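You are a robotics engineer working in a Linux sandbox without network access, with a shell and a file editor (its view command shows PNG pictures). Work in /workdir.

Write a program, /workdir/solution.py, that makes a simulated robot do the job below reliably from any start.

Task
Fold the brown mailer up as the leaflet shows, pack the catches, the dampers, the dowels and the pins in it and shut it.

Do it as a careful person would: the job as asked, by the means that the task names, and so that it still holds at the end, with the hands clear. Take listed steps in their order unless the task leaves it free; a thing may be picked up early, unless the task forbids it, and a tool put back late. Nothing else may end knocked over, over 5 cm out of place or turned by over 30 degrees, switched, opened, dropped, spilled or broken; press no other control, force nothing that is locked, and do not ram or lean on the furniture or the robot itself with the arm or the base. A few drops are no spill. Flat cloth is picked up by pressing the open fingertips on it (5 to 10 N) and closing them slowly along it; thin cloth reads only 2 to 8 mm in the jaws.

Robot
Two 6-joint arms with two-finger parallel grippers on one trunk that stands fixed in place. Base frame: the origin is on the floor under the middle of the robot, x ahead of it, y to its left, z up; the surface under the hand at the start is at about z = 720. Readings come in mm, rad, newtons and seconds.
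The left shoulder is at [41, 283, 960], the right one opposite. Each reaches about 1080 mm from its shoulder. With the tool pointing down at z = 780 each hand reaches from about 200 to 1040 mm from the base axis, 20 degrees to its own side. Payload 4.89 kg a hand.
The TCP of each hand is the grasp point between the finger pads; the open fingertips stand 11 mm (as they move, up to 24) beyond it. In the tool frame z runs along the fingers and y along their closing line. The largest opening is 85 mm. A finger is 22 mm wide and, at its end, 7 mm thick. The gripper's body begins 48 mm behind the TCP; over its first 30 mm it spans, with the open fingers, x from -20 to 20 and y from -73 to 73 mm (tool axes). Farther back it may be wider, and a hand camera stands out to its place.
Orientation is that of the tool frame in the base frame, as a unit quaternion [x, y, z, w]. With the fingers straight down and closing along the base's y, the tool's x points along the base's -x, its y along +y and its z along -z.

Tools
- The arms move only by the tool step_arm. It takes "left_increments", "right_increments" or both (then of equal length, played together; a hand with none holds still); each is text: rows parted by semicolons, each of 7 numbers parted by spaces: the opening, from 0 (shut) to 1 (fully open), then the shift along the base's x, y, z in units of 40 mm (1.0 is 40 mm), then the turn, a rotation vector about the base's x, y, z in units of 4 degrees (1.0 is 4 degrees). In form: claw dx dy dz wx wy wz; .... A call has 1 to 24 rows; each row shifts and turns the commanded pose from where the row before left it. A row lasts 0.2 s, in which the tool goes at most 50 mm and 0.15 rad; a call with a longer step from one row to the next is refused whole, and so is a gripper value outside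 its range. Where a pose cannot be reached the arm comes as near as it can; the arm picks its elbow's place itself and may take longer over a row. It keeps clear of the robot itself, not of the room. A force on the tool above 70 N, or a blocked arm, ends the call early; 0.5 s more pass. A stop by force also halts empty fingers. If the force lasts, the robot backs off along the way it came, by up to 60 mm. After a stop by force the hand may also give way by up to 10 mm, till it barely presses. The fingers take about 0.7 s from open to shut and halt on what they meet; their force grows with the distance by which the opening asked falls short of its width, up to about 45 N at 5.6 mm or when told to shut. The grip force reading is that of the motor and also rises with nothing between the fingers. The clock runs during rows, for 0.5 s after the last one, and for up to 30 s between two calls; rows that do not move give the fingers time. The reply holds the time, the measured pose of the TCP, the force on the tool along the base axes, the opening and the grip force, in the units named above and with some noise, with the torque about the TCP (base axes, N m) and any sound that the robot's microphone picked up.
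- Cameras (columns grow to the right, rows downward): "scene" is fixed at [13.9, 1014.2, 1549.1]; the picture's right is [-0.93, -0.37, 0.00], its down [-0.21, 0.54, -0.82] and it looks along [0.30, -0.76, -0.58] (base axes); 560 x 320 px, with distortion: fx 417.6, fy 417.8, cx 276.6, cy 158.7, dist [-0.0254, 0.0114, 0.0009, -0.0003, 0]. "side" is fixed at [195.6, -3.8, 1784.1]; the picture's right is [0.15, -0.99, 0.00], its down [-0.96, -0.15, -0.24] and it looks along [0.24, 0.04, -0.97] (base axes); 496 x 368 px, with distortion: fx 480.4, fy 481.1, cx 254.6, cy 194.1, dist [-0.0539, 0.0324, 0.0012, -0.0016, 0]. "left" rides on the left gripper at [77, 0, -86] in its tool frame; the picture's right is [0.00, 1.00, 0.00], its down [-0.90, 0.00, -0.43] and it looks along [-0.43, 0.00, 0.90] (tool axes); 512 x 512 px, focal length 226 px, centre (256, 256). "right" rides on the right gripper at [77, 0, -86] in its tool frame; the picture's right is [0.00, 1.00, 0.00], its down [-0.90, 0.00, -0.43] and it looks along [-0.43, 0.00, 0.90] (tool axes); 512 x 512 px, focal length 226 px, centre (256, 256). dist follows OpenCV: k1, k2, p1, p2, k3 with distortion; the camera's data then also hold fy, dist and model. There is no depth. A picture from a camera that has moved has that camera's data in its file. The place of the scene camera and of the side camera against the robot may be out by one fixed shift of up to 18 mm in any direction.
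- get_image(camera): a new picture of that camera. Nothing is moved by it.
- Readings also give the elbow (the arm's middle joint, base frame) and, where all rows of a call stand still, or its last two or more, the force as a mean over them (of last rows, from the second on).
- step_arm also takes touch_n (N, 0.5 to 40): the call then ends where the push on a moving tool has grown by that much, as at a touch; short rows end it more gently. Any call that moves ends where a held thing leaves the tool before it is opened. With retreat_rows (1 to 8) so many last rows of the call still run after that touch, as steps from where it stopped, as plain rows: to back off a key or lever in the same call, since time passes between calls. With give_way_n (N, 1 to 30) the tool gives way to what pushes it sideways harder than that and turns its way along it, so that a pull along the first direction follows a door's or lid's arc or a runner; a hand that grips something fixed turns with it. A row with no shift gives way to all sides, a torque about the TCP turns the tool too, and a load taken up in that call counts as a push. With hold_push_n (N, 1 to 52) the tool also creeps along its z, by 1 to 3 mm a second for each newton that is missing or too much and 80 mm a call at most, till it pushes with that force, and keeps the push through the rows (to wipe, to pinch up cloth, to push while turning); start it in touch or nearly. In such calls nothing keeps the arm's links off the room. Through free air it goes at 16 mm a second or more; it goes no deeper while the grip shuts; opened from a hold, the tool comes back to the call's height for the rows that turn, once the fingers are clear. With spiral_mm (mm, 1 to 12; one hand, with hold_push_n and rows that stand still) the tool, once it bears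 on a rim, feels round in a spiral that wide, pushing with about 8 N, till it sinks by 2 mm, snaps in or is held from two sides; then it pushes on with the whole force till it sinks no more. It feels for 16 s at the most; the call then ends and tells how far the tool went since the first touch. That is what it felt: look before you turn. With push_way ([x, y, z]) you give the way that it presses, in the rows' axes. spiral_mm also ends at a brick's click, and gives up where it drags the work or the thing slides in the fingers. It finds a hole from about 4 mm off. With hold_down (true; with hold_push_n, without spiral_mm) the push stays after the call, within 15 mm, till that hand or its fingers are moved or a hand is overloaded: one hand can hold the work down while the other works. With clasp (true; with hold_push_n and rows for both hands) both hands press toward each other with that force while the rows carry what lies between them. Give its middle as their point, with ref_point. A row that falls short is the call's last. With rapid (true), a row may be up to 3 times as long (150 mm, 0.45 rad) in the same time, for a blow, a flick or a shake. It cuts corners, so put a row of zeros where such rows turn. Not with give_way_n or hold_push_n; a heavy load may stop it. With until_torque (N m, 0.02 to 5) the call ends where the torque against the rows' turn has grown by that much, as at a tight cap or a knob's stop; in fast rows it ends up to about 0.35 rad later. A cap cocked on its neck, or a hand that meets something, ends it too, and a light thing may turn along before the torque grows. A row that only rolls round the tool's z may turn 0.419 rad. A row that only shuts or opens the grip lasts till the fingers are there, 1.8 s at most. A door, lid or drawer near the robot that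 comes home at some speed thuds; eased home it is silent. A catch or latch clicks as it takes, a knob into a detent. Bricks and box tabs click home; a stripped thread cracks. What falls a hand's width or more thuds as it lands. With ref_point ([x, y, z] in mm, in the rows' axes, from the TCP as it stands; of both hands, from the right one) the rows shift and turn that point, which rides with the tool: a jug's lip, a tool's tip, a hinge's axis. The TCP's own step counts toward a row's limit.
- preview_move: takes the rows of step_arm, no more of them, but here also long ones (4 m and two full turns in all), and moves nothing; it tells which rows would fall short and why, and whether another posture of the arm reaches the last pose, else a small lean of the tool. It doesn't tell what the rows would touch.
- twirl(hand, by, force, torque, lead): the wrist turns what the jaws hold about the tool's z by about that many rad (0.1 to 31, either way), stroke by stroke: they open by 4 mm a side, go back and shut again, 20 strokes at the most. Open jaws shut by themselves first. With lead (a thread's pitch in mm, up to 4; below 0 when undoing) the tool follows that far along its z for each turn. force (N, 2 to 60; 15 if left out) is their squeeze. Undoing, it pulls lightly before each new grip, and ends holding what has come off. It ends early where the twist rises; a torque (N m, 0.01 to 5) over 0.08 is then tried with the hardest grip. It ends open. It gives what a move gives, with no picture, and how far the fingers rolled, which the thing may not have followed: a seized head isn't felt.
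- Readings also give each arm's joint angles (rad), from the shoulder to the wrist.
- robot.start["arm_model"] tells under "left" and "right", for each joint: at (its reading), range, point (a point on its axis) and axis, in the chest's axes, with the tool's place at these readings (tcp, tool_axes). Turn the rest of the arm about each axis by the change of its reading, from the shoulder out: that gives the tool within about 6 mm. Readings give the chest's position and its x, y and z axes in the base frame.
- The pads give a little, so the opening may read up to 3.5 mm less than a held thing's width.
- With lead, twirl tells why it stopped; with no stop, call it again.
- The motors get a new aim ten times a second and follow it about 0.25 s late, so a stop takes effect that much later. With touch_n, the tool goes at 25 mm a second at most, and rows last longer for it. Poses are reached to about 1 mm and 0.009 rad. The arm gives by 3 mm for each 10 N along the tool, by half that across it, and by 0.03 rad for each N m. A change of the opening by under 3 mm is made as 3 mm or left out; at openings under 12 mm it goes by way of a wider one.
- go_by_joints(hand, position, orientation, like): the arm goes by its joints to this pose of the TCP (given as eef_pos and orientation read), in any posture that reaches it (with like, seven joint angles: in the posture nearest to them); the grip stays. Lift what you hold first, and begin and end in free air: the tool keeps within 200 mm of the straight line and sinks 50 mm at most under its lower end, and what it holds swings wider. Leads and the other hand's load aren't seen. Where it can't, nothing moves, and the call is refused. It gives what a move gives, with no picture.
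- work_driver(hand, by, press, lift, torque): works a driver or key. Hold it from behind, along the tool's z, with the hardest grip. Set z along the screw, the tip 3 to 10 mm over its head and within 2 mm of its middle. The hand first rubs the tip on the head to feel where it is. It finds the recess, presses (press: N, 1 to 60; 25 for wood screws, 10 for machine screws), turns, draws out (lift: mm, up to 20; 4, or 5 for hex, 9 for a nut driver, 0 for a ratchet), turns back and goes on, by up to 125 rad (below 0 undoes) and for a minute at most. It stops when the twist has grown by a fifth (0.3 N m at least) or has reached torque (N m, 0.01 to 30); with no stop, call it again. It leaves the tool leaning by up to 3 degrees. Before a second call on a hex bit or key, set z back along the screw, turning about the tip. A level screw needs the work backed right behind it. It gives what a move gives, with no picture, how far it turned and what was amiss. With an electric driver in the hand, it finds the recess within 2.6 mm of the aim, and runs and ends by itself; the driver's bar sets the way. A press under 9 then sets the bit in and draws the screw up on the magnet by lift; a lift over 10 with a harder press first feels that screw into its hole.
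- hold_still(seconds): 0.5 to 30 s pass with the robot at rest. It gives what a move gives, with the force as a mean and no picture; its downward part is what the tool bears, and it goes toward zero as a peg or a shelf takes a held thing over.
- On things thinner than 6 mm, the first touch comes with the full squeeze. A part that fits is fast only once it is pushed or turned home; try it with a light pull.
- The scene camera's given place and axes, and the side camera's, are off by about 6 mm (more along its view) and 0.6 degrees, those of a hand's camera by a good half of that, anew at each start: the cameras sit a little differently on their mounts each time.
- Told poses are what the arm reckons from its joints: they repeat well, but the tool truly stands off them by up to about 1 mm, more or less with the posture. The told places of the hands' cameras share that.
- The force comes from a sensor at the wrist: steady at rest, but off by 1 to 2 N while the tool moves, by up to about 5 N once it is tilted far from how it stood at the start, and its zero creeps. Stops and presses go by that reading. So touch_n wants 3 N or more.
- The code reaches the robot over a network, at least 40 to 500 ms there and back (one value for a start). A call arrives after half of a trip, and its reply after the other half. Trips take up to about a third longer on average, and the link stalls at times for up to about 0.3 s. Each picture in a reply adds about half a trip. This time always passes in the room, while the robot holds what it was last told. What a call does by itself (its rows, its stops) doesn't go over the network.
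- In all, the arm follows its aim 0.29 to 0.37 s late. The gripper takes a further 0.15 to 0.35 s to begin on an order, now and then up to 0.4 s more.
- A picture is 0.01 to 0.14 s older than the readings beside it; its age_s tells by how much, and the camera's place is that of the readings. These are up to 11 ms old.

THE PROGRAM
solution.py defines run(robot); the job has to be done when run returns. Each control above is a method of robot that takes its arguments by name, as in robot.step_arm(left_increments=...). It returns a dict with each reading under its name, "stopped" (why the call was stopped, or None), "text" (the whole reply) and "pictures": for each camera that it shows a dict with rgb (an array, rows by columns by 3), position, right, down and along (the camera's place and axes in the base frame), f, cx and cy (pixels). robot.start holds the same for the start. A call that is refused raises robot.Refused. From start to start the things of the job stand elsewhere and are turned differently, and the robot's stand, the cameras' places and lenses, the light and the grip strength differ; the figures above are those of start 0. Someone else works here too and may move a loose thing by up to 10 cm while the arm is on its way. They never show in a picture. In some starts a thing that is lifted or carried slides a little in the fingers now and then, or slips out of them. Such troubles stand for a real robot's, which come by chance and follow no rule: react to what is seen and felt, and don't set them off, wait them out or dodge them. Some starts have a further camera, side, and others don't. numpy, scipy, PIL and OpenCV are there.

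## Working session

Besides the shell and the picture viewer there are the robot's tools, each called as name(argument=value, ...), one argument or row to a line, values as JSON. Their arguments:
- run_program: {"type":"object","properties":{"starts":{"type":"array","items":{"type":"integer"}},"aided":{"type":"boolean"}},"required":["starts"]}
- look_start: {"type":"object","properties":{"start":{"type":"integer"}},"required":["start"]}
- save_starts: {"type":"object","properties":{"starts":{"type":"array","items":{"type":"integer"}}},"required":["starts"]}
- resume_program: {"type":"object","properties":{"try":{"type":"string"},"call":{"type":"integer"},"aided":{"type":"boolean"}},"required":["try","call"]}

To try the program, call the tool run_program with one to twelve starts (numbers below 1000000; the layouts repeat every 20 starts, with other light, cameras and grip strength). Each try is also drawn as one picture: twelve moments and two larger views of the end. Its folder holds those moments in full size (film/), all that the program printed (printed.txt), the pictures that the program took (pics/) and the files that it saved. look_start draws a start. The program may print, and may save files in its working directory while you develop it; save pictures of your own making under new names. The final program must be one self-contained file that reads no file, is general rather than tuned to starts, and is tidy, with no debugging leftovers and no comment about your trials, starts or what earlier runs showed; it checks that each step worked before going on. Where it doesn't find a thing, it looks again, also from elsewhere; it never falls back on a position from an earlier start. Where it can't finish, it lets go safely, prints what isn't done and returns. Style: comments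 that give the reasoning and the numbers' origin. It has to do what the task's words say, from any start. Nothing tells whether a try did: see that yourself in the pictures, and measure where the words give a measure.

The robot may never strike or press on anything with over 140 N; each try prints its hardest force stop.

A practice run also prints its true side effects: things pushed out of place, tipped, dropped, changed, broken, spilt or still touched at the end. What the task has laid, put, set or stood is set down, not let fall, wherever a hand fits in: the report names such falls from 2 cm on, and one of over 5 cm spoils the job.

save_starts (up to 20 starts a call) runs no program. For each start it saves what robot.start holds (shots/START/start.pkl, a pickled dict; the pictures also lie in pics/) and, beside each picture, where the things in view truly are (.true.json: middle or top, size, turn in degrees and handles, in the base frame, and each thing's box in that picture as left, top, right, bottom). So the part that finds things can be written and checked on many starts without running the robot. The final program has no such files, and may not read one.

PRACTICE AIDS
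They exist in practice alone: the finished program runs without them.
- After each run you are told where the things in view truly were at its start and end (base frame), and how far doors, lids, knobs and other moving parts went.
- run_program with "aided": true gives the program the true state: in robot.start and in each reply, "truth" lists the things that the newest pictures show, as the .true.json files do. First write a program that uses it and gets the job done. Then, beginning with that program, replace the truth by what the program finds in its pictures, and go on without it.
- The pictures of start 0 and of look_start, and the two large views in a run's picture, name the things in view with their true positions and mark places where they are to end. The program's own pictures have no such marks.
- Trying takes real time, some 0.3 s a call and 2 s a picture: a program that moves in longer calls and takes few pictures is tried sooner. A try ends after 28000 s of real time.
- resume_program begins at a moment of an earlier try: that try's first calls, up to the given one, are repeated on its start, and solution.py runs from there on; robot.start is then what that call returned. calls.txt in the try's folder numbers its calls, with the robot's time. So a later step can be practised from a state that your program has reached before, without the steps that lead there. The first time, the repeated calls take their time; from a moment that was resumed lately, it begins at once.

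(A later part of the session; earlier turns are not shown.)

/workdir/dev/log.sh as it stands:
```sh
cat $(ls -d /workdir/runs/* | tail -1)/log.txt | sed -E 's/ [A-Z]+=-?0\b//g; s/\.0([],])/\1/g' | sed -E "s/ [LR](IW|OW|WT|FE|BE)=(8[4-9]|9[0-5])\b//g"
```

```bash
cd /workdir; cat src/a_base.py src/mk.py src/log.sh src/z_dev.py src/e_main.py
```

```text
"""Fold the brown mailer as its leaflet shows, pack the four cartons in it and shut it.

Lengths are in mm, angles in degrees, forces in newtons. Most moves are given in the mailer's frame: its origin is the
middle of the floor panel, on the table; y runs toward the lid, x to the right of that. Everything is found with the
two hand cameras, which every start has. The sizes of the things and of the gripper were measured in pictures.

Folded card springs back: a crease keeps about 0.58 x (largest angle - 11). So each one is bent well past its goal.
"""
import math
import re
from functools import partial

import cv2
import numpy as np
from scipy.spatial.transform import Rotation

RETRIES = 4                   # how often a step that has failed is begun anew
TABLE = 720.0
BOARD = 2.7
# Points of the tool frame by which moves are given.
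END = (0, 0, 24)              # the end of the shut fingers
BALL = 3.0                    # the radius to which a fingertip is rounded
TIP = (0, 0, 24 - BALL)       # the middle of that rounding
KNOB = (0, 0, 15)             # the middle of the shut fingers, where they reach their full thickness


class Snag(Exception):
    """A move or a check has failed."""


def need(condition, complaint):
    if not condition:
        raise Snag(complaint)


def sin(a): return math.sin(math.radians(a))
def cos(a): return math.cos(math.radians(a))
def vec(*a): return np.array(a, float)
def polar(r, a): return vec(r * cos(a), r * sin(a))
def wrap(a): return (a + 180) % 360 - 180
def turn_z(a): return np.array([(cos(a), -sin(a), 0), (sin(a), cos(a), 0), (0, 0, 1)])


def attitude(spin, lean_x, lean_y):
    """The tool's axes when it points down with its camera toward azimuth spin, and its body then leans along x and y."""
    upright = np.column_stack([(cos(spin), sin(spin), 0), (sin(spin), -cos(spin), 0), (0, 0, -1)])
    return Rotation.from_rotvec(np.radians([-lean_y, lean_x, 0])).as_matrix() @ upright


def reach(opening):
    """How far the fingertips stand beyond the TCP. They swing on 57 mm links: 24 mm when shut, 11 mm when open."""
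    return math.sqrt(57 ** 2 - (opening / 2 - 6) ** 2) - 32.7


def hand_rods(opening):
    """Rods (one end, other end, radius) in the tool frame that cover the fingers, and those that cover the rest."""
    half, tip = opening / 2, reach(opening)
    fingers = [((0, 0, -62), (0, 0, -70), 24)]
    for s in (-1, 1):
        fingers += [((0, s * (half + 6), tip - 5), (0, s * (half + 6), tip - 38), 14),
                    ((0, s * (half + 14), tip - 46), (0, s * 46, -64), 20),
                    ((0, s * half, tip - 42), (0, s * 13, -60), 19)]
    return fingers, [((-30, 0, -102), (82, 0, -102), 30), ((0, 0, -130), (0, 0, -300), 56)]


def balls(rods, p, R):
    """The rods as rows of balls (middle, radius), with the tool at p and R."""
    return [(p + R @ middle, r) for a, b, r in rods for middle in np.linspace(a, b, int(2 * math.dist(a, b) / r) + 2)]


class Frame:
    """A place and heading on the table top."""

    def __init__(self, x, y, yaw):
        self.origin, self.yaw, self.R, self.state = vec(x, y, TABLE), yaw, turn_z(yaw), dict(x=x, y=y, yaw=yaw)

    @classmethod
    def of(cls, state): return cls(state['x'], state['y'], state['yaw'])

    def out(self, points): return self.origin + np.asarray(points, float) @ self.R.T
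    def into(self, points): return (np.asarray(points, float) - self.origin) @ self.R


BASE = Frame(0, 0, 0)


# ---------------------------------------------------------------- moving the arms

class Hand:
    """Collects a path of commanded poses, one for each row of 0.2 s, till it is run."""

    def __init__(self, rig, name, side):
        self.rig, self.name, self.side = rig, name, side      # side: the sign of the mailer's x on which it works
        self.path, self.angles, self.w, self.point = [], vec(180, 0, 0), self.width, vec(*END)
        self.zero = np.zeros(3)
        self.grey, self.mount = None, np.zeros(6)             # the table's colour in its camera; that camera's error
        self.resync()

    @property
    def width(self): return self.rig.last[self.name + '_width']

    @property
    def other(self): return self.rig.left if self is self.rig.right else self.rig.right

    def pose(self):
        last = self.rig.last
        return vec(*last[self.name + '_eef_pos']), Rotation.from_quat(last[self.name + '_orientation']).as_matrix()

    def resync(self):
        """Take the measured pose for the commanded one, as the robot does after a stop or on letting go of a load."""
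        self.p, self.R = self.sent = self.pose()
        return self.read_angles()

    def read_angles(self):
        axis = np.cross([0, 0, 1], -self.R[:, 2])
        axis *= math.atan2(np.linalg.norm(axis), -self.R[2, 2]) / max(np.linalg.norm(axis), 1e-9)
        x = Rotation.from_rotvec(-axis).apply(self.R[:, 0])
        spin = self.angles[0] + wrap(math.degrees(math.atan2(x[1], x[0])) - self.angles[0])
        self.angles = vec(spin, math.degrees(axis[1]), -math.degrees(axis[0]))
        return self

    def step(self, p, R, w):
        self.p, self.R = p, R
        self.path.append((p, R, w))

    def to(self, frame, place, spin=None, lean=None, w=None, point=None, speed=150, rate=35, steps=None):
        """Take a point of the tool straight to a place; spin and lean are those of attitude(), in this frame.

        The opening w changes at once, or along the way if the number of steps is given."""
        w_before, start, goal = self.w, self.angles, self.angles.copy()
        if w is not None:
            self.w = w
        if point is not None:
            self.point = vec(*point)
        if spin is not None:
            goal[0] = (spin + frame.yaw) % 360                # the wrist's range has its middle at 180
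        if lean is not None:
            goal[1:] = frame.R[:2, :2] @ lean
        a, b = self.p + self.R @ self.point, frame.out(place)
        turn = abs(goal[0] - start[0]) + np.linalg.norm(goal[1:] - start[1:])
        n = steps or max(1, math.ceil(max(np.linalg.norm(b - a) / speed, turn / rate) / .2 - 1e-6))
        for k in range(1, n + 1):
            R = attitude(*(start + (goal - start) * k / n))
            self.step(a + (b - a) * k / n - R @ self.point, R, w_before + (self.w - w_before) * k / n if steps else self.w)
        self.angles = goal
        return self

    def by(self, frame, shift, **how): return self.to(frame, self.aim(frame) + shift, **how)

    def swing(self, frame, pivot, turn, rate=20):
        """Turn the whole hand about a pivot by a rotation vector."""
        pivot, turn, p, R = frame.out(pivot), frame.R @ turn, self.p, self.R
        n = math.ceil(np.linalg.norm(turn) / (.2 * rate))
        for k in range(1, n + 1):
            part = Rotation.from_rotvec(turn * k / n, degrees=True).as_matrix()
            self.step(pivot + part @ (p - pivot), part @ R, self.w)
        return self.read_angles()

    def wait(self, rows=2, w=None):
        if w is not None:
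            self.w = w
        self.path += [(self.p, self.R, self.w)] * rows
        return self

    def run(self, **options):
        self.rig.run(**options)
        return self

    def rest(self):
        """Run the path and two more rows, in which the arm catches up."""
        return self.wait().run()

    def settle(self): return self.rest().resync()

    def rows(self, poses):
        """The text for step_arm. Each row makes up for the rounding of the one before."""
        text = []
        for p, R, w in poses:
            shift = np.round((p - self.sent[0]) / 40, 3)
            twist = np.round(Rotation.from_matrix(R @ self.sent[1].T).as_rotvec(degrees=True) / 4, 3)
            self.sent = self.sent[0] + shift * 40, Rotation.from_rotvec(twist * 4, degrees=True).as_matrix() @ self.sent[1]
            text.append(' '.join('%.3f' % v for v in (min(w / 85, 1), *shift, *twist)))
        return '; '.join(text)

    def aim(self, frame): return frame.into(self.p + self.R @ self.point)

    def at(self, frame):
        p, R = self.pose()
        return frame.into(p + R @ self.point)

    def raw_force(self):
        last = self.rig.last
        return vec(*last.get(self.name + '_mean force', last[self.name + '_ft_force']))

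    def tare(self):
        self.zero = self.raw_force()
        return self

    def force(self, frame): return (self.raw_force() - self.zero) @ frame.R

    def can_reach(self, place, R):
        """Can the shut fingers' end be at this place and attitude? The lengths are those of the arm's model.

        The wrist has to keep 285 mm from the arm's base, and the two long links span 817; both get a margin."""
        wrist = place - 266 * R[:, 2] - (60, -420 * self.side, 960)
        radius = math.hypot(*wrist[:2])
        if radius < 305 or place[0] < 235:
            return False
        # The links move in an upright plane, 134 mm beside the wrist; a last link of 100 mm is square to the tool.
        ahead = turn_z(self.side * -math.degrees(math.asin(134 / radius))) @ (*wrist[:2] / radius, 0)
        lean = math.degrees(math.atan2(-R[:, 2] @ ahead, -R[2, 2]))
        return np.linalg.norm((wrist @ ahead, wrist[2]) - polar(100, -lean)) < 795


class Rig:
    def __init__(self, robot):
        self.robot, self.last, self.clicks = robot, robot.start, 0
        self.hands = self.left, self.right = Hand(self, 'left', -1), Hand(self, 'right', 1)

    def run(self, carrying=False, **options):
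        """Play the hands' paths together. A stop raises Snag, unless it is a touch that was asked for."""
        hands = [hand for hand in self.hands if hand.path]
        n = max((len(hand.path) for hand in hands), default=0)
        paths = {hand: hand.wait(n - len(hand.path)).path for hand in hands}
        for hand in hands:
            hand.path = []
        done = 0
        while done < n:
            for hand in hands: margin(hand, paths[hand][done:done + 24])  #D
            rows = {hand.name + '_increments': hand.rows(paths[hand][done:done + 24]) for hand in hands}
            self.last = self.robot.step_arm(**rows, **options)
            note(self.last)  #D
            why, text = self.last['stopped'], self.last['text']
            self.clicks += sum(line.count('click') for line in text.splitlines() if line.startswith('heard'))
            if why and 'left the tool' in why and not carrying:
                # Card that slides off a finger counts as a thing lost; the rest of the path still holds.
                done += int(re.search(r'in row (\d+)', text).group(1)) - 1
                for hand in hands:
                    hand.sent = hand.pose()
            elif why or 'out of reach' in text:
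                for hand in hands:
                    hand.resync()
                need(why and 'touch_n' in options, why or 'a pose was out of reach')
                return
            else:
                done += 24

    def shoot(self, *hands):
        return [Shot(hand, self.robot.get_image(camera=hand.name)['pictures'][hand.name]) for hand in hands or self.hands]
# mk.py [final] | [from RUN STAGE] [to STAGE]
import sys,glob,pickle,base64,zlib,re,py_compile
a=sys.argv[1:]; P='/workdir/src/'
s=''.join(open(f).read() for f in sorted(glob.glob(P+'[a-e]_*.py')))
if 'final' in a: s=''.join(l for l in s.splitlines(True) if not l.rstrip().endswith('#D'))
else:
    s+=open(P+'z_dev.py').read()+'TRUTHPTS = %r\n'%{k:tuple(map(float,v.round(1))) for k,v in pickle.load(open('/workdir/dev/truthpts.pkl','rb')).items()}
    r=None
    if 'from' in a:
        run,i=a[a.index('from')+1:][:2]; d=sorted(glob.glob('/workdir/runs/%s*'%run))[-1]; raw=open(d+'/cp_%s.pkl'%i,'rb').read()
        r=(int(i),base64.b64encode(zlib.compress(raw))); print('resume',d.split('/')[-1],'call',pickle.loads(raw)[0])
    s+='RESUME = %r\nSTOP = %d\n'%(r,int(a[a.index('to')+1]) if 'to' in a else 99)
open('/workdir/solution.py','w').write(s); py_compile.compile('/workdir/solution.py',doraise=True)
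# log.sh [RUN-prefix] [v|from-stage] : logs of the last (or given) run; without v only what is unusual
r=${1:-$(ls /workdir/runs | tail -1 | cut -d_ -f1)}
for d in /workdir/runs/${r}*; do echo "--- $(basename $d)"; sed -E 's/\.0?([], ])/\1/g; s/([^ ])  +/\1 /g; s/\[ +/[/g' $d/log.txt | cut -c1-190 | if [ "$2" = v ]; then cat; elif [ -n "$2" ]; then sed -n "/^== $2 /,\$p"; else grep -vE "^  [lr] |^== |left the tool|click, click|^grip|^sag|^shows .* (1|0.[5-9])|touch|ag (0\.[89]|1)|^park|^stroke|^table|^bench| q (0\.[7-9]|1)|^\[.*\[\]|^\[.* 12 ?\] 0$|rock 2[123] |^SNAG$|deeper .*RWT(9[5-9]|10)|clamp .*IW1[01]|bent .*TF1(0[89]|1)| in .*L6"; fi; done

# ================================================================ DEV
import pickle, base64, zlib, time, traceback
_log = open('log.txt', 'w')
def print(*a):
    _log.write(' '.join(('%.1f' % x if isinstance(x, float) else str(x)) for x in a) + '\n'); _log.flush()
np.set_printoptions(suppress=True, precision=1, linewidth=200)
JOB = []; SIDE = [True]; CALLS = [0]; SEEN = {}; NEW = set(); AIDED = [False]; NPIC = [0]
class Spy:
    def __init__(self, robot): self.robot = robot; self.start = robot.start; self.Refused = robot.Refused
    def step_arm(self, **k): CALLS[0] += 1; NEW.clear(); return self.robot.step_arm(**k)
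    def get_image(self, **k):
        CALLS[0] += 1; r = self.robot.get_image(**k); t = r.get('truth') or []
        for x in (t['things'] if isinstance(t, dict) else t): SEEN[x['name']] = x; NEW.add(x['name']); AIDED[0] = True
        return r
def note(r):
    odd = [l for l in r['text'].split('\n') if l and not l.startswith(('t:', 'left_', 'right_', 'chest', 'left joints', 'right joints', 'stops so'))]
    if odd: print('NOTE #%d' % CALLS[0], re.sub(r'; the commanded pose.*?("|\')', '', str(odd)).replace('the force on the tool changed by as much as was asked', 'touch').replace('stopped in row ', 'r')[:160])
def short(n): return ''.join(w[0] for w in n.replace('brown mailer ', '').split()).upper()
def abbr(k): return k[0].upper() + k[1] if isinstance(k, str) else 'LR'[k[1] > 0] + ''.join(w[0] for w in k[0].split())
def true_pose():
    a = []; b = []
    for (n, k), p in TRUTHPTS.items():
        t = SEEN.get(('brown mailer ' + n).strip())
        if t and t['name'] in NEW and ((n, k) == ('', 'centre') or k == 'pivot' and n.endswith(('outer wall', 'front wall', 'back wall')) or FLAT[0]):
            q = t['handles'][0] if k == 'h' else t[k]; a.append(complex(*p)); b.append(complex(*q[:2]))
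    m = SEEN.get('brown mailer')
    if len(a) < 3: return m and m['name'] in NEW and (*m['centre'][:2], m['yaw'])
    a = np.array(a); b = np.array(b); r = ((b - b.mean()) * np.conj(a - a.mean())).sum(); r /= abs(r); o = b.mean() - r * a.mean()
    return o.real, o.imag, np.degrees(np.angle(r))
FLAT = [True]; LASTEST = {}; LASTTRU = {}
def trace(job, tag, tally, shots, state=None):
    q = state or job.state; FLAT[0] = not any(v for k, v in q.items() if k not in ('x', 'y', 'yaw'))
    t = true_pose() if AIDED[0] else None
    err = t and vec(*Frame(*t).into(Frame.of(q).origin)[:2], wrap(q['yaw'] - t[2]))
    est = ' '.join('%s%.0f' % (abbr(k), v) for k, v in q.items() if k not in ('x', 'y', 'yaw') and abs(v) > 6 and v != 90 and abs(v - LASTEST.get(k, 0)) > 5); LASTEST.update(q)
    tru = ' '.join('%s%.0f' % (short(n), SEEN[n]['now']) for n in sorted(NEW) if abs(SEEN[n].get('now', 0) - LASTTRU.get(n, 0)) > 3); LASTTRU.update({n: SEEN[n].get('now', 0) for n in NEW})
    print('#%d' % CALLS[0], tag, vec(q['x'], q['y'], q['yaw']), 'ag %.2f' % agreement(tally), '' if err is None else err, est, tru and '| ' + tru)
    ims = []
    for sh in shots[-4:]:
        im = sh.rgb.copy(); im[~sh.seen] = im[~sh.seen] * .7 + (0, 0, 40)
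        for o in MAILER.outlines(q): cv2.polylines(im, [np.round(16 * np.clip(sh.project(o), -2000, 2000)).astype('i4')], True, (0, 255, 255), 1, cv2.LINE_AA, 4)
        ims.append(im[:400])
    cv2.imwrite('fit_%03d.jpg' % CALLS[0], np.hstack(ims)[:, :, ::-1])
    pickle.dump((q, [(sh.hand.name, sh.hand.mount, sh.hand.grey, sh.position, sh.axes, sh.f, cv2.imencode('.png', sh.rgb)[1], np.packbits(sh.seen)) for sh in shots], {n: SEEN[n] for n in NEW}), open('fit_%03d.pkl' % CALLS[0], 'wb'))
def trace_carton(job, c):
    t = SEEN.get(c.name) if c.name in NEW else None
    print('#%d' % CALLS[0], c.name, vec(c.state['x'], c.state['y'], c.state['yaw']), 'q %.2f %.2f' % c.quality, vec(*c.frame.into(t['centre']), wrap(t['yaw'] - c.state['yaw']), t['tilt']) if t else '')
def rep(h, X, tag=''):
    print('  ' + h.name[0], tag, h.at(X) - h.aim(X), 'F', h.force(X).round(), h.width)
def dump(o):
    if isinstance(o, (Hand, Frame, Table, Carton)): return (type(o).__name__, {k: dump(v) for k, v in vars(o).items() if k not in ('rig', 'label', 'probes')})
    return o
def checkpoint(job, i, name):
    print('== %d' % i, name, 'at call', CALLS[0])
    d = {k: dump(v) for k, v in vars(job).items() if k not in ('rig', 'left', 'right', 'hands', 'cartons', 'holder')}
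    pickle.dump((CALLS[0], d, [dump(h) for h in job.hands], [c.state for c in job.cartons], job.holder and job.holder.name), open('cp_%d.pkl' % i, 'wb'))
def restore(job):
    if not RESUME: SIDE[0] = 'side' in job.rig.last['pictures']; return 0
    try: job.rig.robot.robot.get_image(camera='side'); CALLS_EXTRA = 1
    except job.rig.robot.Refused: SIDE[0] = False; CALLS_EXTRA = 0
    AIDED[0] = 'truth' in job.rig.last
    def make(o):
        if isinstance(o, tuple) and o and o[0] in ('Frame', 'Table'):
            x = object.__new__(globals()[o[0]]); vars(x).update({k: make(v) for k, v in o[1].items()}); return x
        return o
    CALLS[0], d, hands, cs, holder = pickle.loads(zlib.decompress(base64.b64decode(RESUME[1])))
    vars(job).update({k: make(v) for k, v in d.items()}); CALLS[0] += CALLS_EXTRA
    for h, (_, v) in zip(job.hands, hands): vars(h).update(v)
    for c, s in zip(job.cartons, cs): c.state = s
    job.holder = holder and getattr(job, holder)
    return RESUME[0]
def peek(job, tag, *cams):
    if not AIDED[0]: return
    job.rig.run()
    for c in cams or ('side', 'scene'):
        if c != 'side' or SIDE[0]: job.rig.robot.get_image(camera=c)
    FLAT[0] = job.state.get('back', 0) < 5; t = true_pose()
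    print('#%d' % CALLS[0], tag, 'brown mailer' in NEW and SEEN['brown mailer']['tilt'] or '', t and vec(*job.box.into((t[0], t[1], 720))[:2], wrap(t[2] - job.box.yaw)), ' '.join('%s%.0f' % (short(n), SEEN[n]['now']) for n in sorted(NEW) if abs(SEEN[n].get('now', 0) - LASTTRU.get(n, 0)) > 1.5)); LASTTRU.update({n: SEEN[n].get('now', 0) for n in NEW})
def margin(hand, poses):
    m = min(math.dist((p - 266 * R[:, 2])[:2], (60, -420 * hand.side)) for p, R, w in poses)
    if m < 297: print('TIGHT #%d' % (CALLS[0] + 1), hand.name, m)


def succeeds(robot, name, *actions):
    try:
        for action in actions:
            action()
    except (Snag, robot.Refused) as snag:
        print('%s: %s' % (name, snag))
        print('SNAG'); JOB[0].rig.shoot(); robot.get_image(camera='scene'); peek(JOB[0], 'snag')  #D
        return False
    except Exception: print(traceback.format_exc()[-700:]); raise  #D
    return True


def run(robot):
    robot = Spy(robot)  #D
    job = Job(robot)
    left, right = job.hands
    steps = [('finding the things', job.survey),
             ('laying the blank ready', job.lay_out),
             ('raising the back and front walls', job.fold_back),
             ('folding the left ears', partial(job.fold_ears, left)),
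             ('folding the right ears', partial(job.fold_ears, right)),
             ('raising the right side', partial(job.raise_side, right)),
             ('raising the left side', partial(job.raise_side, left)),
             ('locking the right side', partial(job.lock_side, right)),
             ('locking the left side', partial(job.lock_side, left)),
             *[('packing the ' + carton.name, partial(job.pack, carton)) for carton in job.cartons],
             ('folding the wings and the flap', job.fold_lid),
             ('shutting the lid', job.shut)]
    first = restore(job); JOB.append(job)  #D
    for k, (name, step) in enumerate(steps):
        if k < first: continue  #D
        checkpoint(job, k, name)  #D
        if k >= STOP: return  #D
        if not (succeeds(robot, name, step) or any(succeeds(robot, name, job.recover, step) for _ in range(RETRIES))):
            succeeds(robot, 'letting go', job.release)
            print('Not done: ' + ', '.join(name for name, _ in steps[k:]))
            return
    print('The mailer is folded, packed and shut.')
```

```bash
cd /workdir; cat src/b_see.py
```

```text
# ---------------------------------------------------------------- what the things look like

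class Shape:
    """Flat panels joined by hinges. A state is a dict: x, y, yaw and the fold angle of any panel, in degrees."""

    def __init__(self, panels, height, thickness):
        # panels: name -> (parent, a point of the hinge, the way from the hinge into the panel, anticlockwise outline)
        self.panels, self.height, self.thickness = panels, height, thickness
        rim, face = [], []
        for i, (_, _, _, outline) in enumerate(panels.values()):
            outline = np.array(outline, float)
            for a, b in zip(outline, np.roll(outline, -1, 0)):
                length = np.linalg.norm(b - a)
                n = int(length // 6)
                rim += [(i, *(a + (b - a) * (k + .5) / n), *(b - a) / length) for k in range(n)]
            low, high = outline.min(0), outline.max(0)
            face += [(i, x, y) for x in np.arange(low[0] + 6, high[0], 18) for y in np.arange(low[1] + 6, high[1], 18)
                     if cv2.pointPolygonTest(outline.astype('f4'), (x, y), True) > 2]
        rim, face = np.array(rim), np.array(face)
        self.rim_panel, self.face_panel = rim[:, 0].astype(int), face[:, 0].astype(int)
        self.rim, self.along, self.face = flat(rim[:, 1:3]), flat(rim[:, 3:]), flat(face[:, 1:])

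    def frames(self, state):
        """For each panel the rotation and shift from the flat blank into the base frame."""
        found = {None: (turn_z(state['yaw']), vec(state['x'], state['y'], TABLE + self.height + state.get('z', 0)))}
        for name, (parent, hinge, (u, v), _) in self.panels.items():
            R, t = found[parent]
            angle = state.get(name, 0)
            if angle:
                K = np.array([(0, 0, -u), (0, 0, -v), (u, v, 0)])
                turned = R @ (np.eye(3) + sin(angle) * K + (1 - cos(angle)) * K @ K)
                R, t = turned, t + (R - turned)[:, :2] @ hinge
            found[name] = R, t
        return [np.array(part) for part in zip(*(found[name] for name in self.panels))]

    def place(self, state, panel, points):
        R, t = self.frames(state)
        return np.einsum('nij,nj->ni', R[panel], points) + t[panel]

    def outlines(self, state):
        return [flat(outline) @ R.T + t for R, t, (_, _, _, outline) in zip(*self.frames(state), self.panels.values())]


def flat(points): return np.pad(np.asarray(points, float), ((0, 0), (0, 1)))
def rectangle(x0, x1, y0, y1): return [(x0, y0), (x1, y0), (x1, y1), (x0, y1)]


def mirror(outline, sx, sy=1):
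    return [(sx * x, sy * y) for x, y in outline][::sx * sy]


def mailer_panels():
    """The blank, measured in close pictures. Its origin is the middle of the floor, y runs toward the lid."""
    flap = [(82.5, 213.6), (82.5, 242), (79.6, 252), (72.5, 259.8), (61.5, 263.7)]
    notch = [(-10.5 * cos(a), -109.3 + 10.5 * sin(a)) for a in range(0, 181, 30)]
    panels = {'floor': (None, (0, 0), (0, 0), rectangle(-98, 98, -54, 54)),
              'front': ('floor', (0, -54), (0, -1), notch + [(95, -109.3), (95, -54), (-95, -54), (-95, -109.3)]),
              'back': ('floor', (0, 54), (0, 1), rectangle(-95, 95, 54, 109)),
              'lid': ('back', (0, 109), (0, 1), rectangle(-87, 87, 109, 213.6)),
              'flap': ('lid', (0, 213.6), (0, 1), flap + mirror(flap, -1))}
    ear = [(95, 57), (144.5, 57), (144.5, 92), (119.7, 105.9), (95, 107.6)]
    wing = [(87, 111.5), (100.8, 116.2), (112.9, 126.4), (125.5, 143.6), (132.9, 157.3), (132.9, 192.5), (87, 208.1)]
    inner = [(213, 19), (215.4, 21), (215.4, 36), (213, 38), (213, 48.8), (160, 51.8)]
    for s in (-1, 1):
        for name, parent, hinge, outline in (
                ('front ear', 'front', 95, mirror(ear, 1, -1)),
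                ('back ear', 'back', 95, ear),
                ('outer', 'floor', 98, rectangle(98, 153.3, -55.5, 55.5)),
                ('top', ('outer', s), 153.3, rectangle(153.3, 160, -52, 52)),
                ('inner', ('top', s), 160, mirror(inner, 1, -1) + inner),
                ('wing', 'lid', 87, wing)):
            panels[name, s] = parent, (s * hinge, 0), (s, 0), mirror(outline, s)
    return panels


MAILER = Shape(mailer_panels(), BOARD / 2, BOARD)
# Colours as (log red/green, log green/blue) after the grey table is made neutral.
BROWN = vec(.22, .31)


# ---------------------------------------------------------------- pictures

class Shot:
    """A picture of a hand's camera, with the robot's own parts masked out."""

    def __init__(self, hand, picture):
        self.hand, self.position = hand, vec(*picture['position'])
        self.axes = np.array([picture['right'], picture['down'], picture['along']], float)
        self.f, self.centre = picture['f'], vec(picture['cx'], picture['cy']) - .5
        rgb = cv2.GaussianBlur(picture['rgb'].astype('f4'), (0, 0), .6) + 2
        self.size = rgb.shape[1::-1]
        self.seen = ~self.robot_mask()
        if hand.grey is None:
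            # This stretch is table wherever the robot stands. The blank covers a third of it at most, and is redder.
            pixels, seen = self.sample(rgb, self.project(flat(lattice(480, 760, -450, 450, 8)) + (0, 0, TABLE)))
            pixels = pixels[seen]
            warmth = pixels[:, 0] / pixels[:, 2]
            hand.grey = np.median(pixels[warmth < 1.25 * np.percentile(warmth, 20)], 0)
        r, g, b = cv2.split(np.log(rgb / hand.grey))
        self.colour, self.light = np.dstack([r - g, g - b]), np.minimum(np.minimum(r, g), b)
        self.card = self.tinted(BROWN)
        self.rgb = picture['rgb']  #D

    def robot_mask(self):
        u, v = np.meshgrid(np.arange(1.5, self.size[0], 4), np.arange(1.5, self.size[1], 4))
        rays = np.dstack([(u - self.centre[0]) / self.f, (v - self.centre[1]) / self.f, np.ones_like(u)]) @ self.axes
        rays /= np.linalg.norm(rays, axis=2, keepdims=True)
        mask = np.zeros(u.shape, bool)
        hand, other = self.hand, self.hand.other
        p, R = other.pose()
        forearm = (0, 0, -310), (hand.rig.last[other.name + '_elbow'] - p) @ R, 110
        parts = balls(hand_rods(hand.width)[0], *hand.pose()) + balls(sum(hand_rods(other.width), [forearm]), p, R)
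        for middle, radius in parts:
            d = middle - self.position
            mask |= rays @ d > math.sqrt(max(d @ d - radius ** 2, 1))
        return cv2.resize(mask.astype('u1'), self.size, interpolation=cv2.INTER_NEAREST) > 0

    def tinted(self, colour):
        """0 for grey, 1 for this colour, and 0 again for other hues or a far stronger tint."""
        strength = self.colour @ colour / (colour @ colour)
        astray = np.abs(self.colour @ (-colour[1], colour[0])) / (colour @ colour)
        return (np.clip(strength, 0, 1) * np.clip(4 - 5 * astray, 0, 1) * np.clip(5 - 2 * strength, 0, 1)).astype('f4')

    def project(self, points):
        mount = self.hand.mount
        d = ((points - self.position) @ self.axes.T - mount[:3]) @ cv2.Rodrigues(np.radians(mount[3:]))[0]
        return self.centre + self.f * d[..., :2] / np.maximum(d[..., 2:], 1)

    def silhouette(self, shape, state):
        covered = np.zeros(self.size[::-1], 'f4')
        for outline in shape.outlines(state):
            cv2.fillPoly(covered, [np.round(16 * np.clip(self.project(outline), -3000, 3000)).astype('i4')], 1, shift=4)
        return covered

    def sample(self, image, pixels):
        """The image at these pixels, and whether each of them is in free view."""
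        rows = pixels.reshape(-1, pixels.shape[-2], 2).astype('f4')
        values = cv2.remap(image, rows, None, cv2.INTER_LINEAR)
        seen = cv2.remap(self.seen.astype('u1'), rows, None, cv2.INTER_NEAREST) > 0
        return values.reshape(pixels.shape[:-1] + image.shape[2:]), seen.reshape(pixels.shape[:-1])


def match_edges(shape, state, shot, image, span):
    """Follow the shape's silhouette and look, up to span pixels to either side, for where the image falls from 1 to 0.

    Gives for each silhouette point in view its index, its place on the panel, its normal in the picture,
    the edge's place along that normal and whether an edge is there at all."""
    half, index = vec(0, 0, shape.thickness / 2), shape.rim_panel
    upper, lower, ahead = (shot.project(shape.place(state, index, shape.rim + d)) for d in (half, -half, half + shape.along))
    normal = (ahead - upper)[:, ::-1] * (1, -1)
    normal /= np.linalg.norm(normal, axis=1, keepdims=True) + 1e-9
    # Either face of the board may form the silhouette, and to either side when a panel is seen edge on.
    k = np.tile(np.arange(len(index)), 2)
    normal = np.vstack([normal, -normal])
    face = np.where(((upper - lower)[k] * normal).sum(1) >= 0, 1, -1)[:, None]
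    start = np.where(face > 0, upper[k], lower[k])
    hidden, seen = shot.sample(shot.silhouette(shape, state), start[:, None] + vec(2, 4, -2)[:, None] * normal[:, None])
    keep = seen.all(1) & (hidden[:, :2].max(1) < .1)
    if not keep.any():
        return None
    k, normal, face, start = k[keep], normal[keep], face[keep], start[keep]
    offsets = np.arange(-span - 2.5, span + 2.6, .5)
    profile, seen = shot.sample(image, start[:, None] + offsets[:, None] * normal[:, None])
    windows = np.lib.stride_tricks.sliding_window_view
    fall = windows(profile, 11, 1) @ vec(1, 1, 1, 1, 1, 0, -1, -1, -1, -1, -1) / 5 * windows(seen, 11, 1).all(2)
    best = np.argmax(fall - .25 * np.abs(offsets[5:-5]) / span, 1)
    around = windows(profile, 11, 1)[np.arange(len(k)), best]
    inside, outside = around[:, :2].mean(1), around[:, -2:].mean(1)
    # The area under the fall places it to a fraction of a pixel.
    share = np.clip((around - outside[:, None]) / np.maximum(inside - outside, .1)[:, None], 0, 1)
    edge = offsets[5:-5][best] + .5 * (share.sum(1) - 5.5)
    found = (fall[np.arange(len(k)), best] > .35) & (outside < .5)
    return k, shape.rim[k] + face * half, normal, (start * normal).sum(1) + edge, found


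def fit(shape, state, slack, shots, images, spans=(12, 7, 4, 3), calibrate=0):
    """Move the shape till its silhouette lies on the pictures' edges; slack gives the spread expected of each entry.

    The cameras' errors on their mounts are found too if calibrate, the share of them still in doubt, is not 0.
    Returns the state and, for each panel, how many silhouette points are in view and how many of them lie on an edge."""
    names = list(slack)
    hands = list(dict.fromkeys(shot.hand for shot in shots)) if calibrate else []
    values = prior = np.concatenate([[state.get(n, 0) for n in names]] + [hand.mount for hand in hands])
    # The mounts are off by about 4 mm and 0.4 degrees.
    spread = vec(*slack.values(), *np.tile(calibrate * vec(4, 4, 4, .4, .4, .4), len(hands)))

    def adopt(values):
        for hand, mount in zip(hands, values[len(names):].reshape(-1, 6)):
            hand.mount = mount
        return {**state, **dict(zip(names, values))}

    def misses(values):
        now = adopt(values)
        return np.concatenate([(shot.project(shape.place(now, shape.rim_panel[k], points)) * normal).sum(1) - edge
                               for shot, (k, points, normal, edge, _) in matches])

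    for span in spans:
        matches = [(shot, match_edges(shape, adopt(values), shot, image, span)) for shot, image in zip(shots, images)]
        matches = [(shot, match) for shot, match in matches if match]
        if not matches:
            return state, {name: (0, 0) for name in shape.panels}
        found = np.concatenate([match[4] for _, match in matches])
        miss = misses(values)
        slopes = np.column_stack([(misses(values + step) - miss) / .02 for step in .02 * np.eye(len(values))])
        change = np.zeros(len(values))
        for _ in range(8):
            # Neighbouring points err together, so each counts as good to 1.5 px only. Stray ones fade out.
            weight = found / (1 + ((miss + slopes @ change) / (span / 4)) ** 2) ** 2 / 1.5 ** 2
            change = -np.linalg.solve(slopes.T * weight @ slopes + np.diag(spread ** -2),
                                      slopes.T * weight @ miss + (values - prior) / spread ** 2)
        values = values + change
    on_edge = found & (np.abs(misses(values)) < 2)
    panel = np.concatenate([shape.rim_panel[match[0]] for _, match in matches])
    return adopt(values), {name: ((panel == i).sum(), on_edge[panel == i].sum()) for i, name in enumerate(shape.panels)}


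def agreement(tally, names=None):
    """The share of the silhouette that the pictures bear out; a few points alone prove little."""
    seen, on_edge = np.sum([tally[name] for name in names or tally], 0)
    return float(on_edge / (seen + 2))


def search(points, worth, poses):
    """The pose (x, y, yaw) at which the points score best. worth(world points) gives each point's score."""
    best = -np.inf, None
    for yaw in poses[2]:
        shifts = np.stack(np.meshgrid(poses[0], poses[1], [TABLE]), -1).reshape(-1, 1, 3)
        score = worth(points @ turn_z(yaw).T + shifts).mean(1)
        k = score.argmax()
        best = max(best, (score[k], dict(x=shifts[k, 0, 0], y=shifts[k, 0, 1], yaw=yaw)), key=lambda b: b[0])
    return best


def around(middle, span, step): return middle + np.arange(-span, span + step / 2, step)


def search_mailer(shots, state, span, turn):
    """Where the mailer, folded as in state, covers most brown: first coarsely, then finely."""
    points = MAILER.place({**state, 'x': 0, 'y': 0, 'yaw': 0}, MAILER.face_panel, MAILER.face) - (0, 0, TABLE)

    def worth(world):
        return merged(shots, [shot.card for shot in shots], world, .5)

    for span, step, turn, turn_step, every in ((span, 20, turn, 10, 2), (20, 4, 8, 2, 1)):
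        poses = around(state['x'], span, step), around(state['y'], span, step), around(state['yaw'], turn, turn_step)
        state = {**state, **search(points[::every], worth, poses)[1]}
    return state


def scan_fold(shots, state, name, angles):
    """The angle of one crease at which the mailer's silhouette takes in most brown and least else."""
    gains = [(shot.card - .5) * shot.seen for shot in shots]

    def worth(angle):
        # Where the pictures can't tell, the expected angle stays: each degree from it costs a pixel.
        return sum((shot.silhouette(MAILER, {**state, name: angle}) * gain).sum()
                   for shot, gain in zip(shots, gains)) - .5 * abs(angle - state.get(name, 0))

    return max(angles, key=worth)


class Carton:
    """A coloured carton. Its top bears a white label, which leaves a coloured stripe along one long side."""
    HEIGHT, STRIPE = 18, .28

    def __init__(self, name, length, width, colour, slot):
        self.name, self.length, self.width, self.colour, self.slot = name, length, width, vec(*colour), slot
        x, y, border = length / 2, width / 2, width * (.5 - self.STRIPE)
        self.label = Shape({'label': (None, (0, 0), (0, 0), rectangle(-x, x, -y, border))}, self.HEIGHT, 0)
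        row = np.linspace(4 - x, x - 4, 7)
        self.probes = vec(*[(u, v, self.HEIGHT) for v in (3 - y, -2, border - 3, (y + border) / 2, -4 - y) for u in row],
                          *[(s * (x + 4), v, self.HEIGHT) for s in (-1, 1) for v in (4 - y, -2, border - 3)],
                          *[(u, -4 - y, 0) for u in row])
        self.state = None

    @property
    def frame(self): return Frame.of(self.state)

    def find(self, shots, grid, z=0):
        """Look for the carton among these places (x, y); z is the height that it stands on."""
        tints = [shot.tinted(self.colour) for shot in shots]
        tops = flat(grid) + (0, 0, TABLE + z + self.HEIGHT)
        strength = merged(shots, [cv2.GaussianBlur(np.maximum(2 * t - 1, 0), (0, 0), 3) for t in tints], tops[None])[0]
        for _ in range(3):
            k = strength.argmax()
            if strength[k] > .05 and self.examine(shots, tints, tops[k], z):
                return True
            strength[np.linalg.norm(tops - tops[k], axis=1) < 45] = 0
        return False

    def shows(self, shots, frame):
        """Does the carton lie on the mailer's floor, within 10 mm of this frame and either way round?

        The light in there is dim and brown, so the stripe is judged against the label: more tinted, and darker."""
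        images = [shot.colour @ self.colour.astype('f4') / float(self.colour @ self.colour) for shot in shots], [-shot.light for shot in shots]

        def worth(world):
            values = [merged(shots, kind, world) for kind in images]
            return np.minimum(*(v[:, 21:].mean(1) - v[:, :21].mean(1) for v in values))[:, None]

        x, y, _ = frame.origin
        score, at = search(self.probes[:28] + (0, 0, BOARD), worth, (around(x, 10, 2), around(y, 10, 2), [frame.yaw, frame.yaw + 180]))
        print('shows', self.name, '%.2f' % score, frame.into(Frame.of(at).origin)[:2])  #D
        return score > .2

    def examine(self, shots, tints, top, z):
        patch = top + flat(lattice(-60, 60, -60, 60, 4))
        views = []
        for shot, tint in zip(shots, tints):
            light, seen = shot.sample(shot.light, shot.project(patch))
            if seen.mean() > .5:
                # The label is an eighth of the patch, and what lies round it more than half.
                low, high = np.percentile(light[seen], (50, 95))
                views.append((shot, tint, np.clip((shot.light - low) / max(high - low, .2), 0, 1).astype('f4')))
        if not views:
            return False
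        shots, tints, whites = zip(*views)

        def worth(world):
            white = 2 * merged(shots, whites, world, .5) - 1
            tint = np.minimum(3 * merged(shots, tints, world, 1 / 3) - 1, 1)      # white print thins the stripe's colour
            # A coloured side may pass for the stripe, but it can't cover both probes beyond the label's other edge.
            beyond = np.minimum(tint[:, 28:35], tint[:, 41:])
            return np.hstack([white[:, :21], 2 * tint[:, 21:28], -white[:, 28:41], -beyond])

        probes = self.probes + (0, 0, z)
        state = search(probes, worth, (around(top[0], 36, 4), around(top[1], 36, 4), around(0, 180, 10)))[1]
        state, tally = fit(self.label, {**state, 'z': z}, dict(x=5, y=5, yaw=8), shots, whites, (5, 3, 3))
        # The same label would fit a carton turned half round; now that it's placed well, let the stripe decide.
        x, y, _ = Frame.of(state).out((0, -self.STRIPE * self.width, 0))
        score, state = max(search(probes, worth, ([state['x']], [state['y']], [state['yaw']])),
                           search(probes, worth, ([x], [y], [state['yaw'] + 180])), key=lambda found: found[0])
        self.quality = score, agreement(tally)  #D
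        if score > .45 and agreement(tally) > .45:
            self.state = state
            return True
        return False


def lattice(x0, x1, y0, y1, step):
    return np.stack(np.meshgrid(np.arange(x0, x1 + 1, step), np.arange(y0, y1 + 1, step), indexing='ij'), -1).reshape(-1, 2)


def merged(shots, images, world, unseen=0):
    """The mean over the shots that see each point."""
    samples = [shot.sample(image, shot.project(world)) for shot, image in zip(shots, images)]
    count = sum(seen.astype(int) for _, seen in samples)
    return np.where(count, sum(value * seen for value, seen in samples) / np.maximum(count, 1), unseen)


class Table:
    """The table's front and side edges and the leaflet's foot, from a view of the table top from above."""

    def __init__(self, shots):
        xs, ys = np.arange(150, 1150, 3.), np.arange(-750, 750, 3.)
        world = np.stack(np.meshgrid(xs, ys, [TABLE], indexing='ij'), -1)[:, :, 0]
        views = [shot.sample(shot.light, shot.project(world)) for shot in shots]
        light = np.ma.array([v for v, _ in views], mask=[~seen for _, seen in views])

        def first_line(places, steps):
            # An edge shows in the same place all along its length; the median passes over things and specks.
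            strength = np.ma.median(np.abs(np.ma.mean(steps, 0)), 1).filled(0)
            strong = strength > max(.035, 4 * np.median(strength[:15]))
            return places[strong.argmax()] if strong.any() else places[-1]

        near = np.flatnonzero(xs < 650)[:0:-1]
        self.front = first_line(xs[near], (light[:, near + 1] - light[:, near - 1])[:, :, np.abs(ys) < 500])
        band = light[:, (xs > self.front + 20) & (xs < self.front + 350)].swapaxes(1, 2)
        outward = np.flatnonzero(ys > 400)[:-1], np.flatnonzero(ys < -400)[:0:-1]
        self.left, self.right = (first_line(ys[k], band[:, k + 1] - band[:, k - 1]) for k in outward)

        # The leaflet leans back on its white lower border: a line with white just behind it and none just before.
        whites = [np.clip((shot.light - .2) / .3, 0, 1).astype('f4') for shot in shots]
        probes = vec(*[(u, v, 0) for u in (6, -6) for v in np.linspace(-200, 200, 14)], *[(6, v, 0) for v in (-240, -222, 222, 240)])
        signs = np.repeat((1, -1, -1), (14, 14, 4))

        def worth(world): return signs * (2 * merged(shots, whites, world, .5) - 1)

        foot = search(probes, worth, (around(self.front + 450, 170, 7), around(0, 300, 50), around(0, 24, 3)))[1]
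        score, foot = search(probes, worth, (around(foot['x'], 16, 2), around(foot['y'], 60, 10), around(foot['yaw'], 3, 1)))
        self.leaflet, self.found = Frame.of(foot), bool(score > .45 and self.front > 160)
        self.dbg = score, foot  #D

    def gap(self, points):
        """How far each point is from the leaflet and from what lies behind it."""
        x, y, z = np.moveaxis(self.leaflet.into(points), -1, 0)
        # It is 420 wide (its ends are known to about 20), and goes back by 0.5 for each mm of height.
        x, y = (.5 * z - x) * np.where(z > 5, .9, 1), np.abs(y) - 230
        return np.minimum(np.maximum(x, y), 0) + np.hypot(np.maximum(x, 0), np.maximum(y, 0))

    def places(self, step, margin=0):
        return lattice(self.front + margin, self.front + 600, self.right + margin, self.left - margin, step)


def make_cartons():
    return [Carton('catches', 66, 38, (-.56, .54), (-35, -18)), Carton('dampers', 70, 36, (-.42, -.51), (-33, 24)),
            Carton('dowels', 56, 38, (1.04, .13), (40, -18)), Carton('pins', 52, 36, (.21, 1.1), (42, 24))]
```

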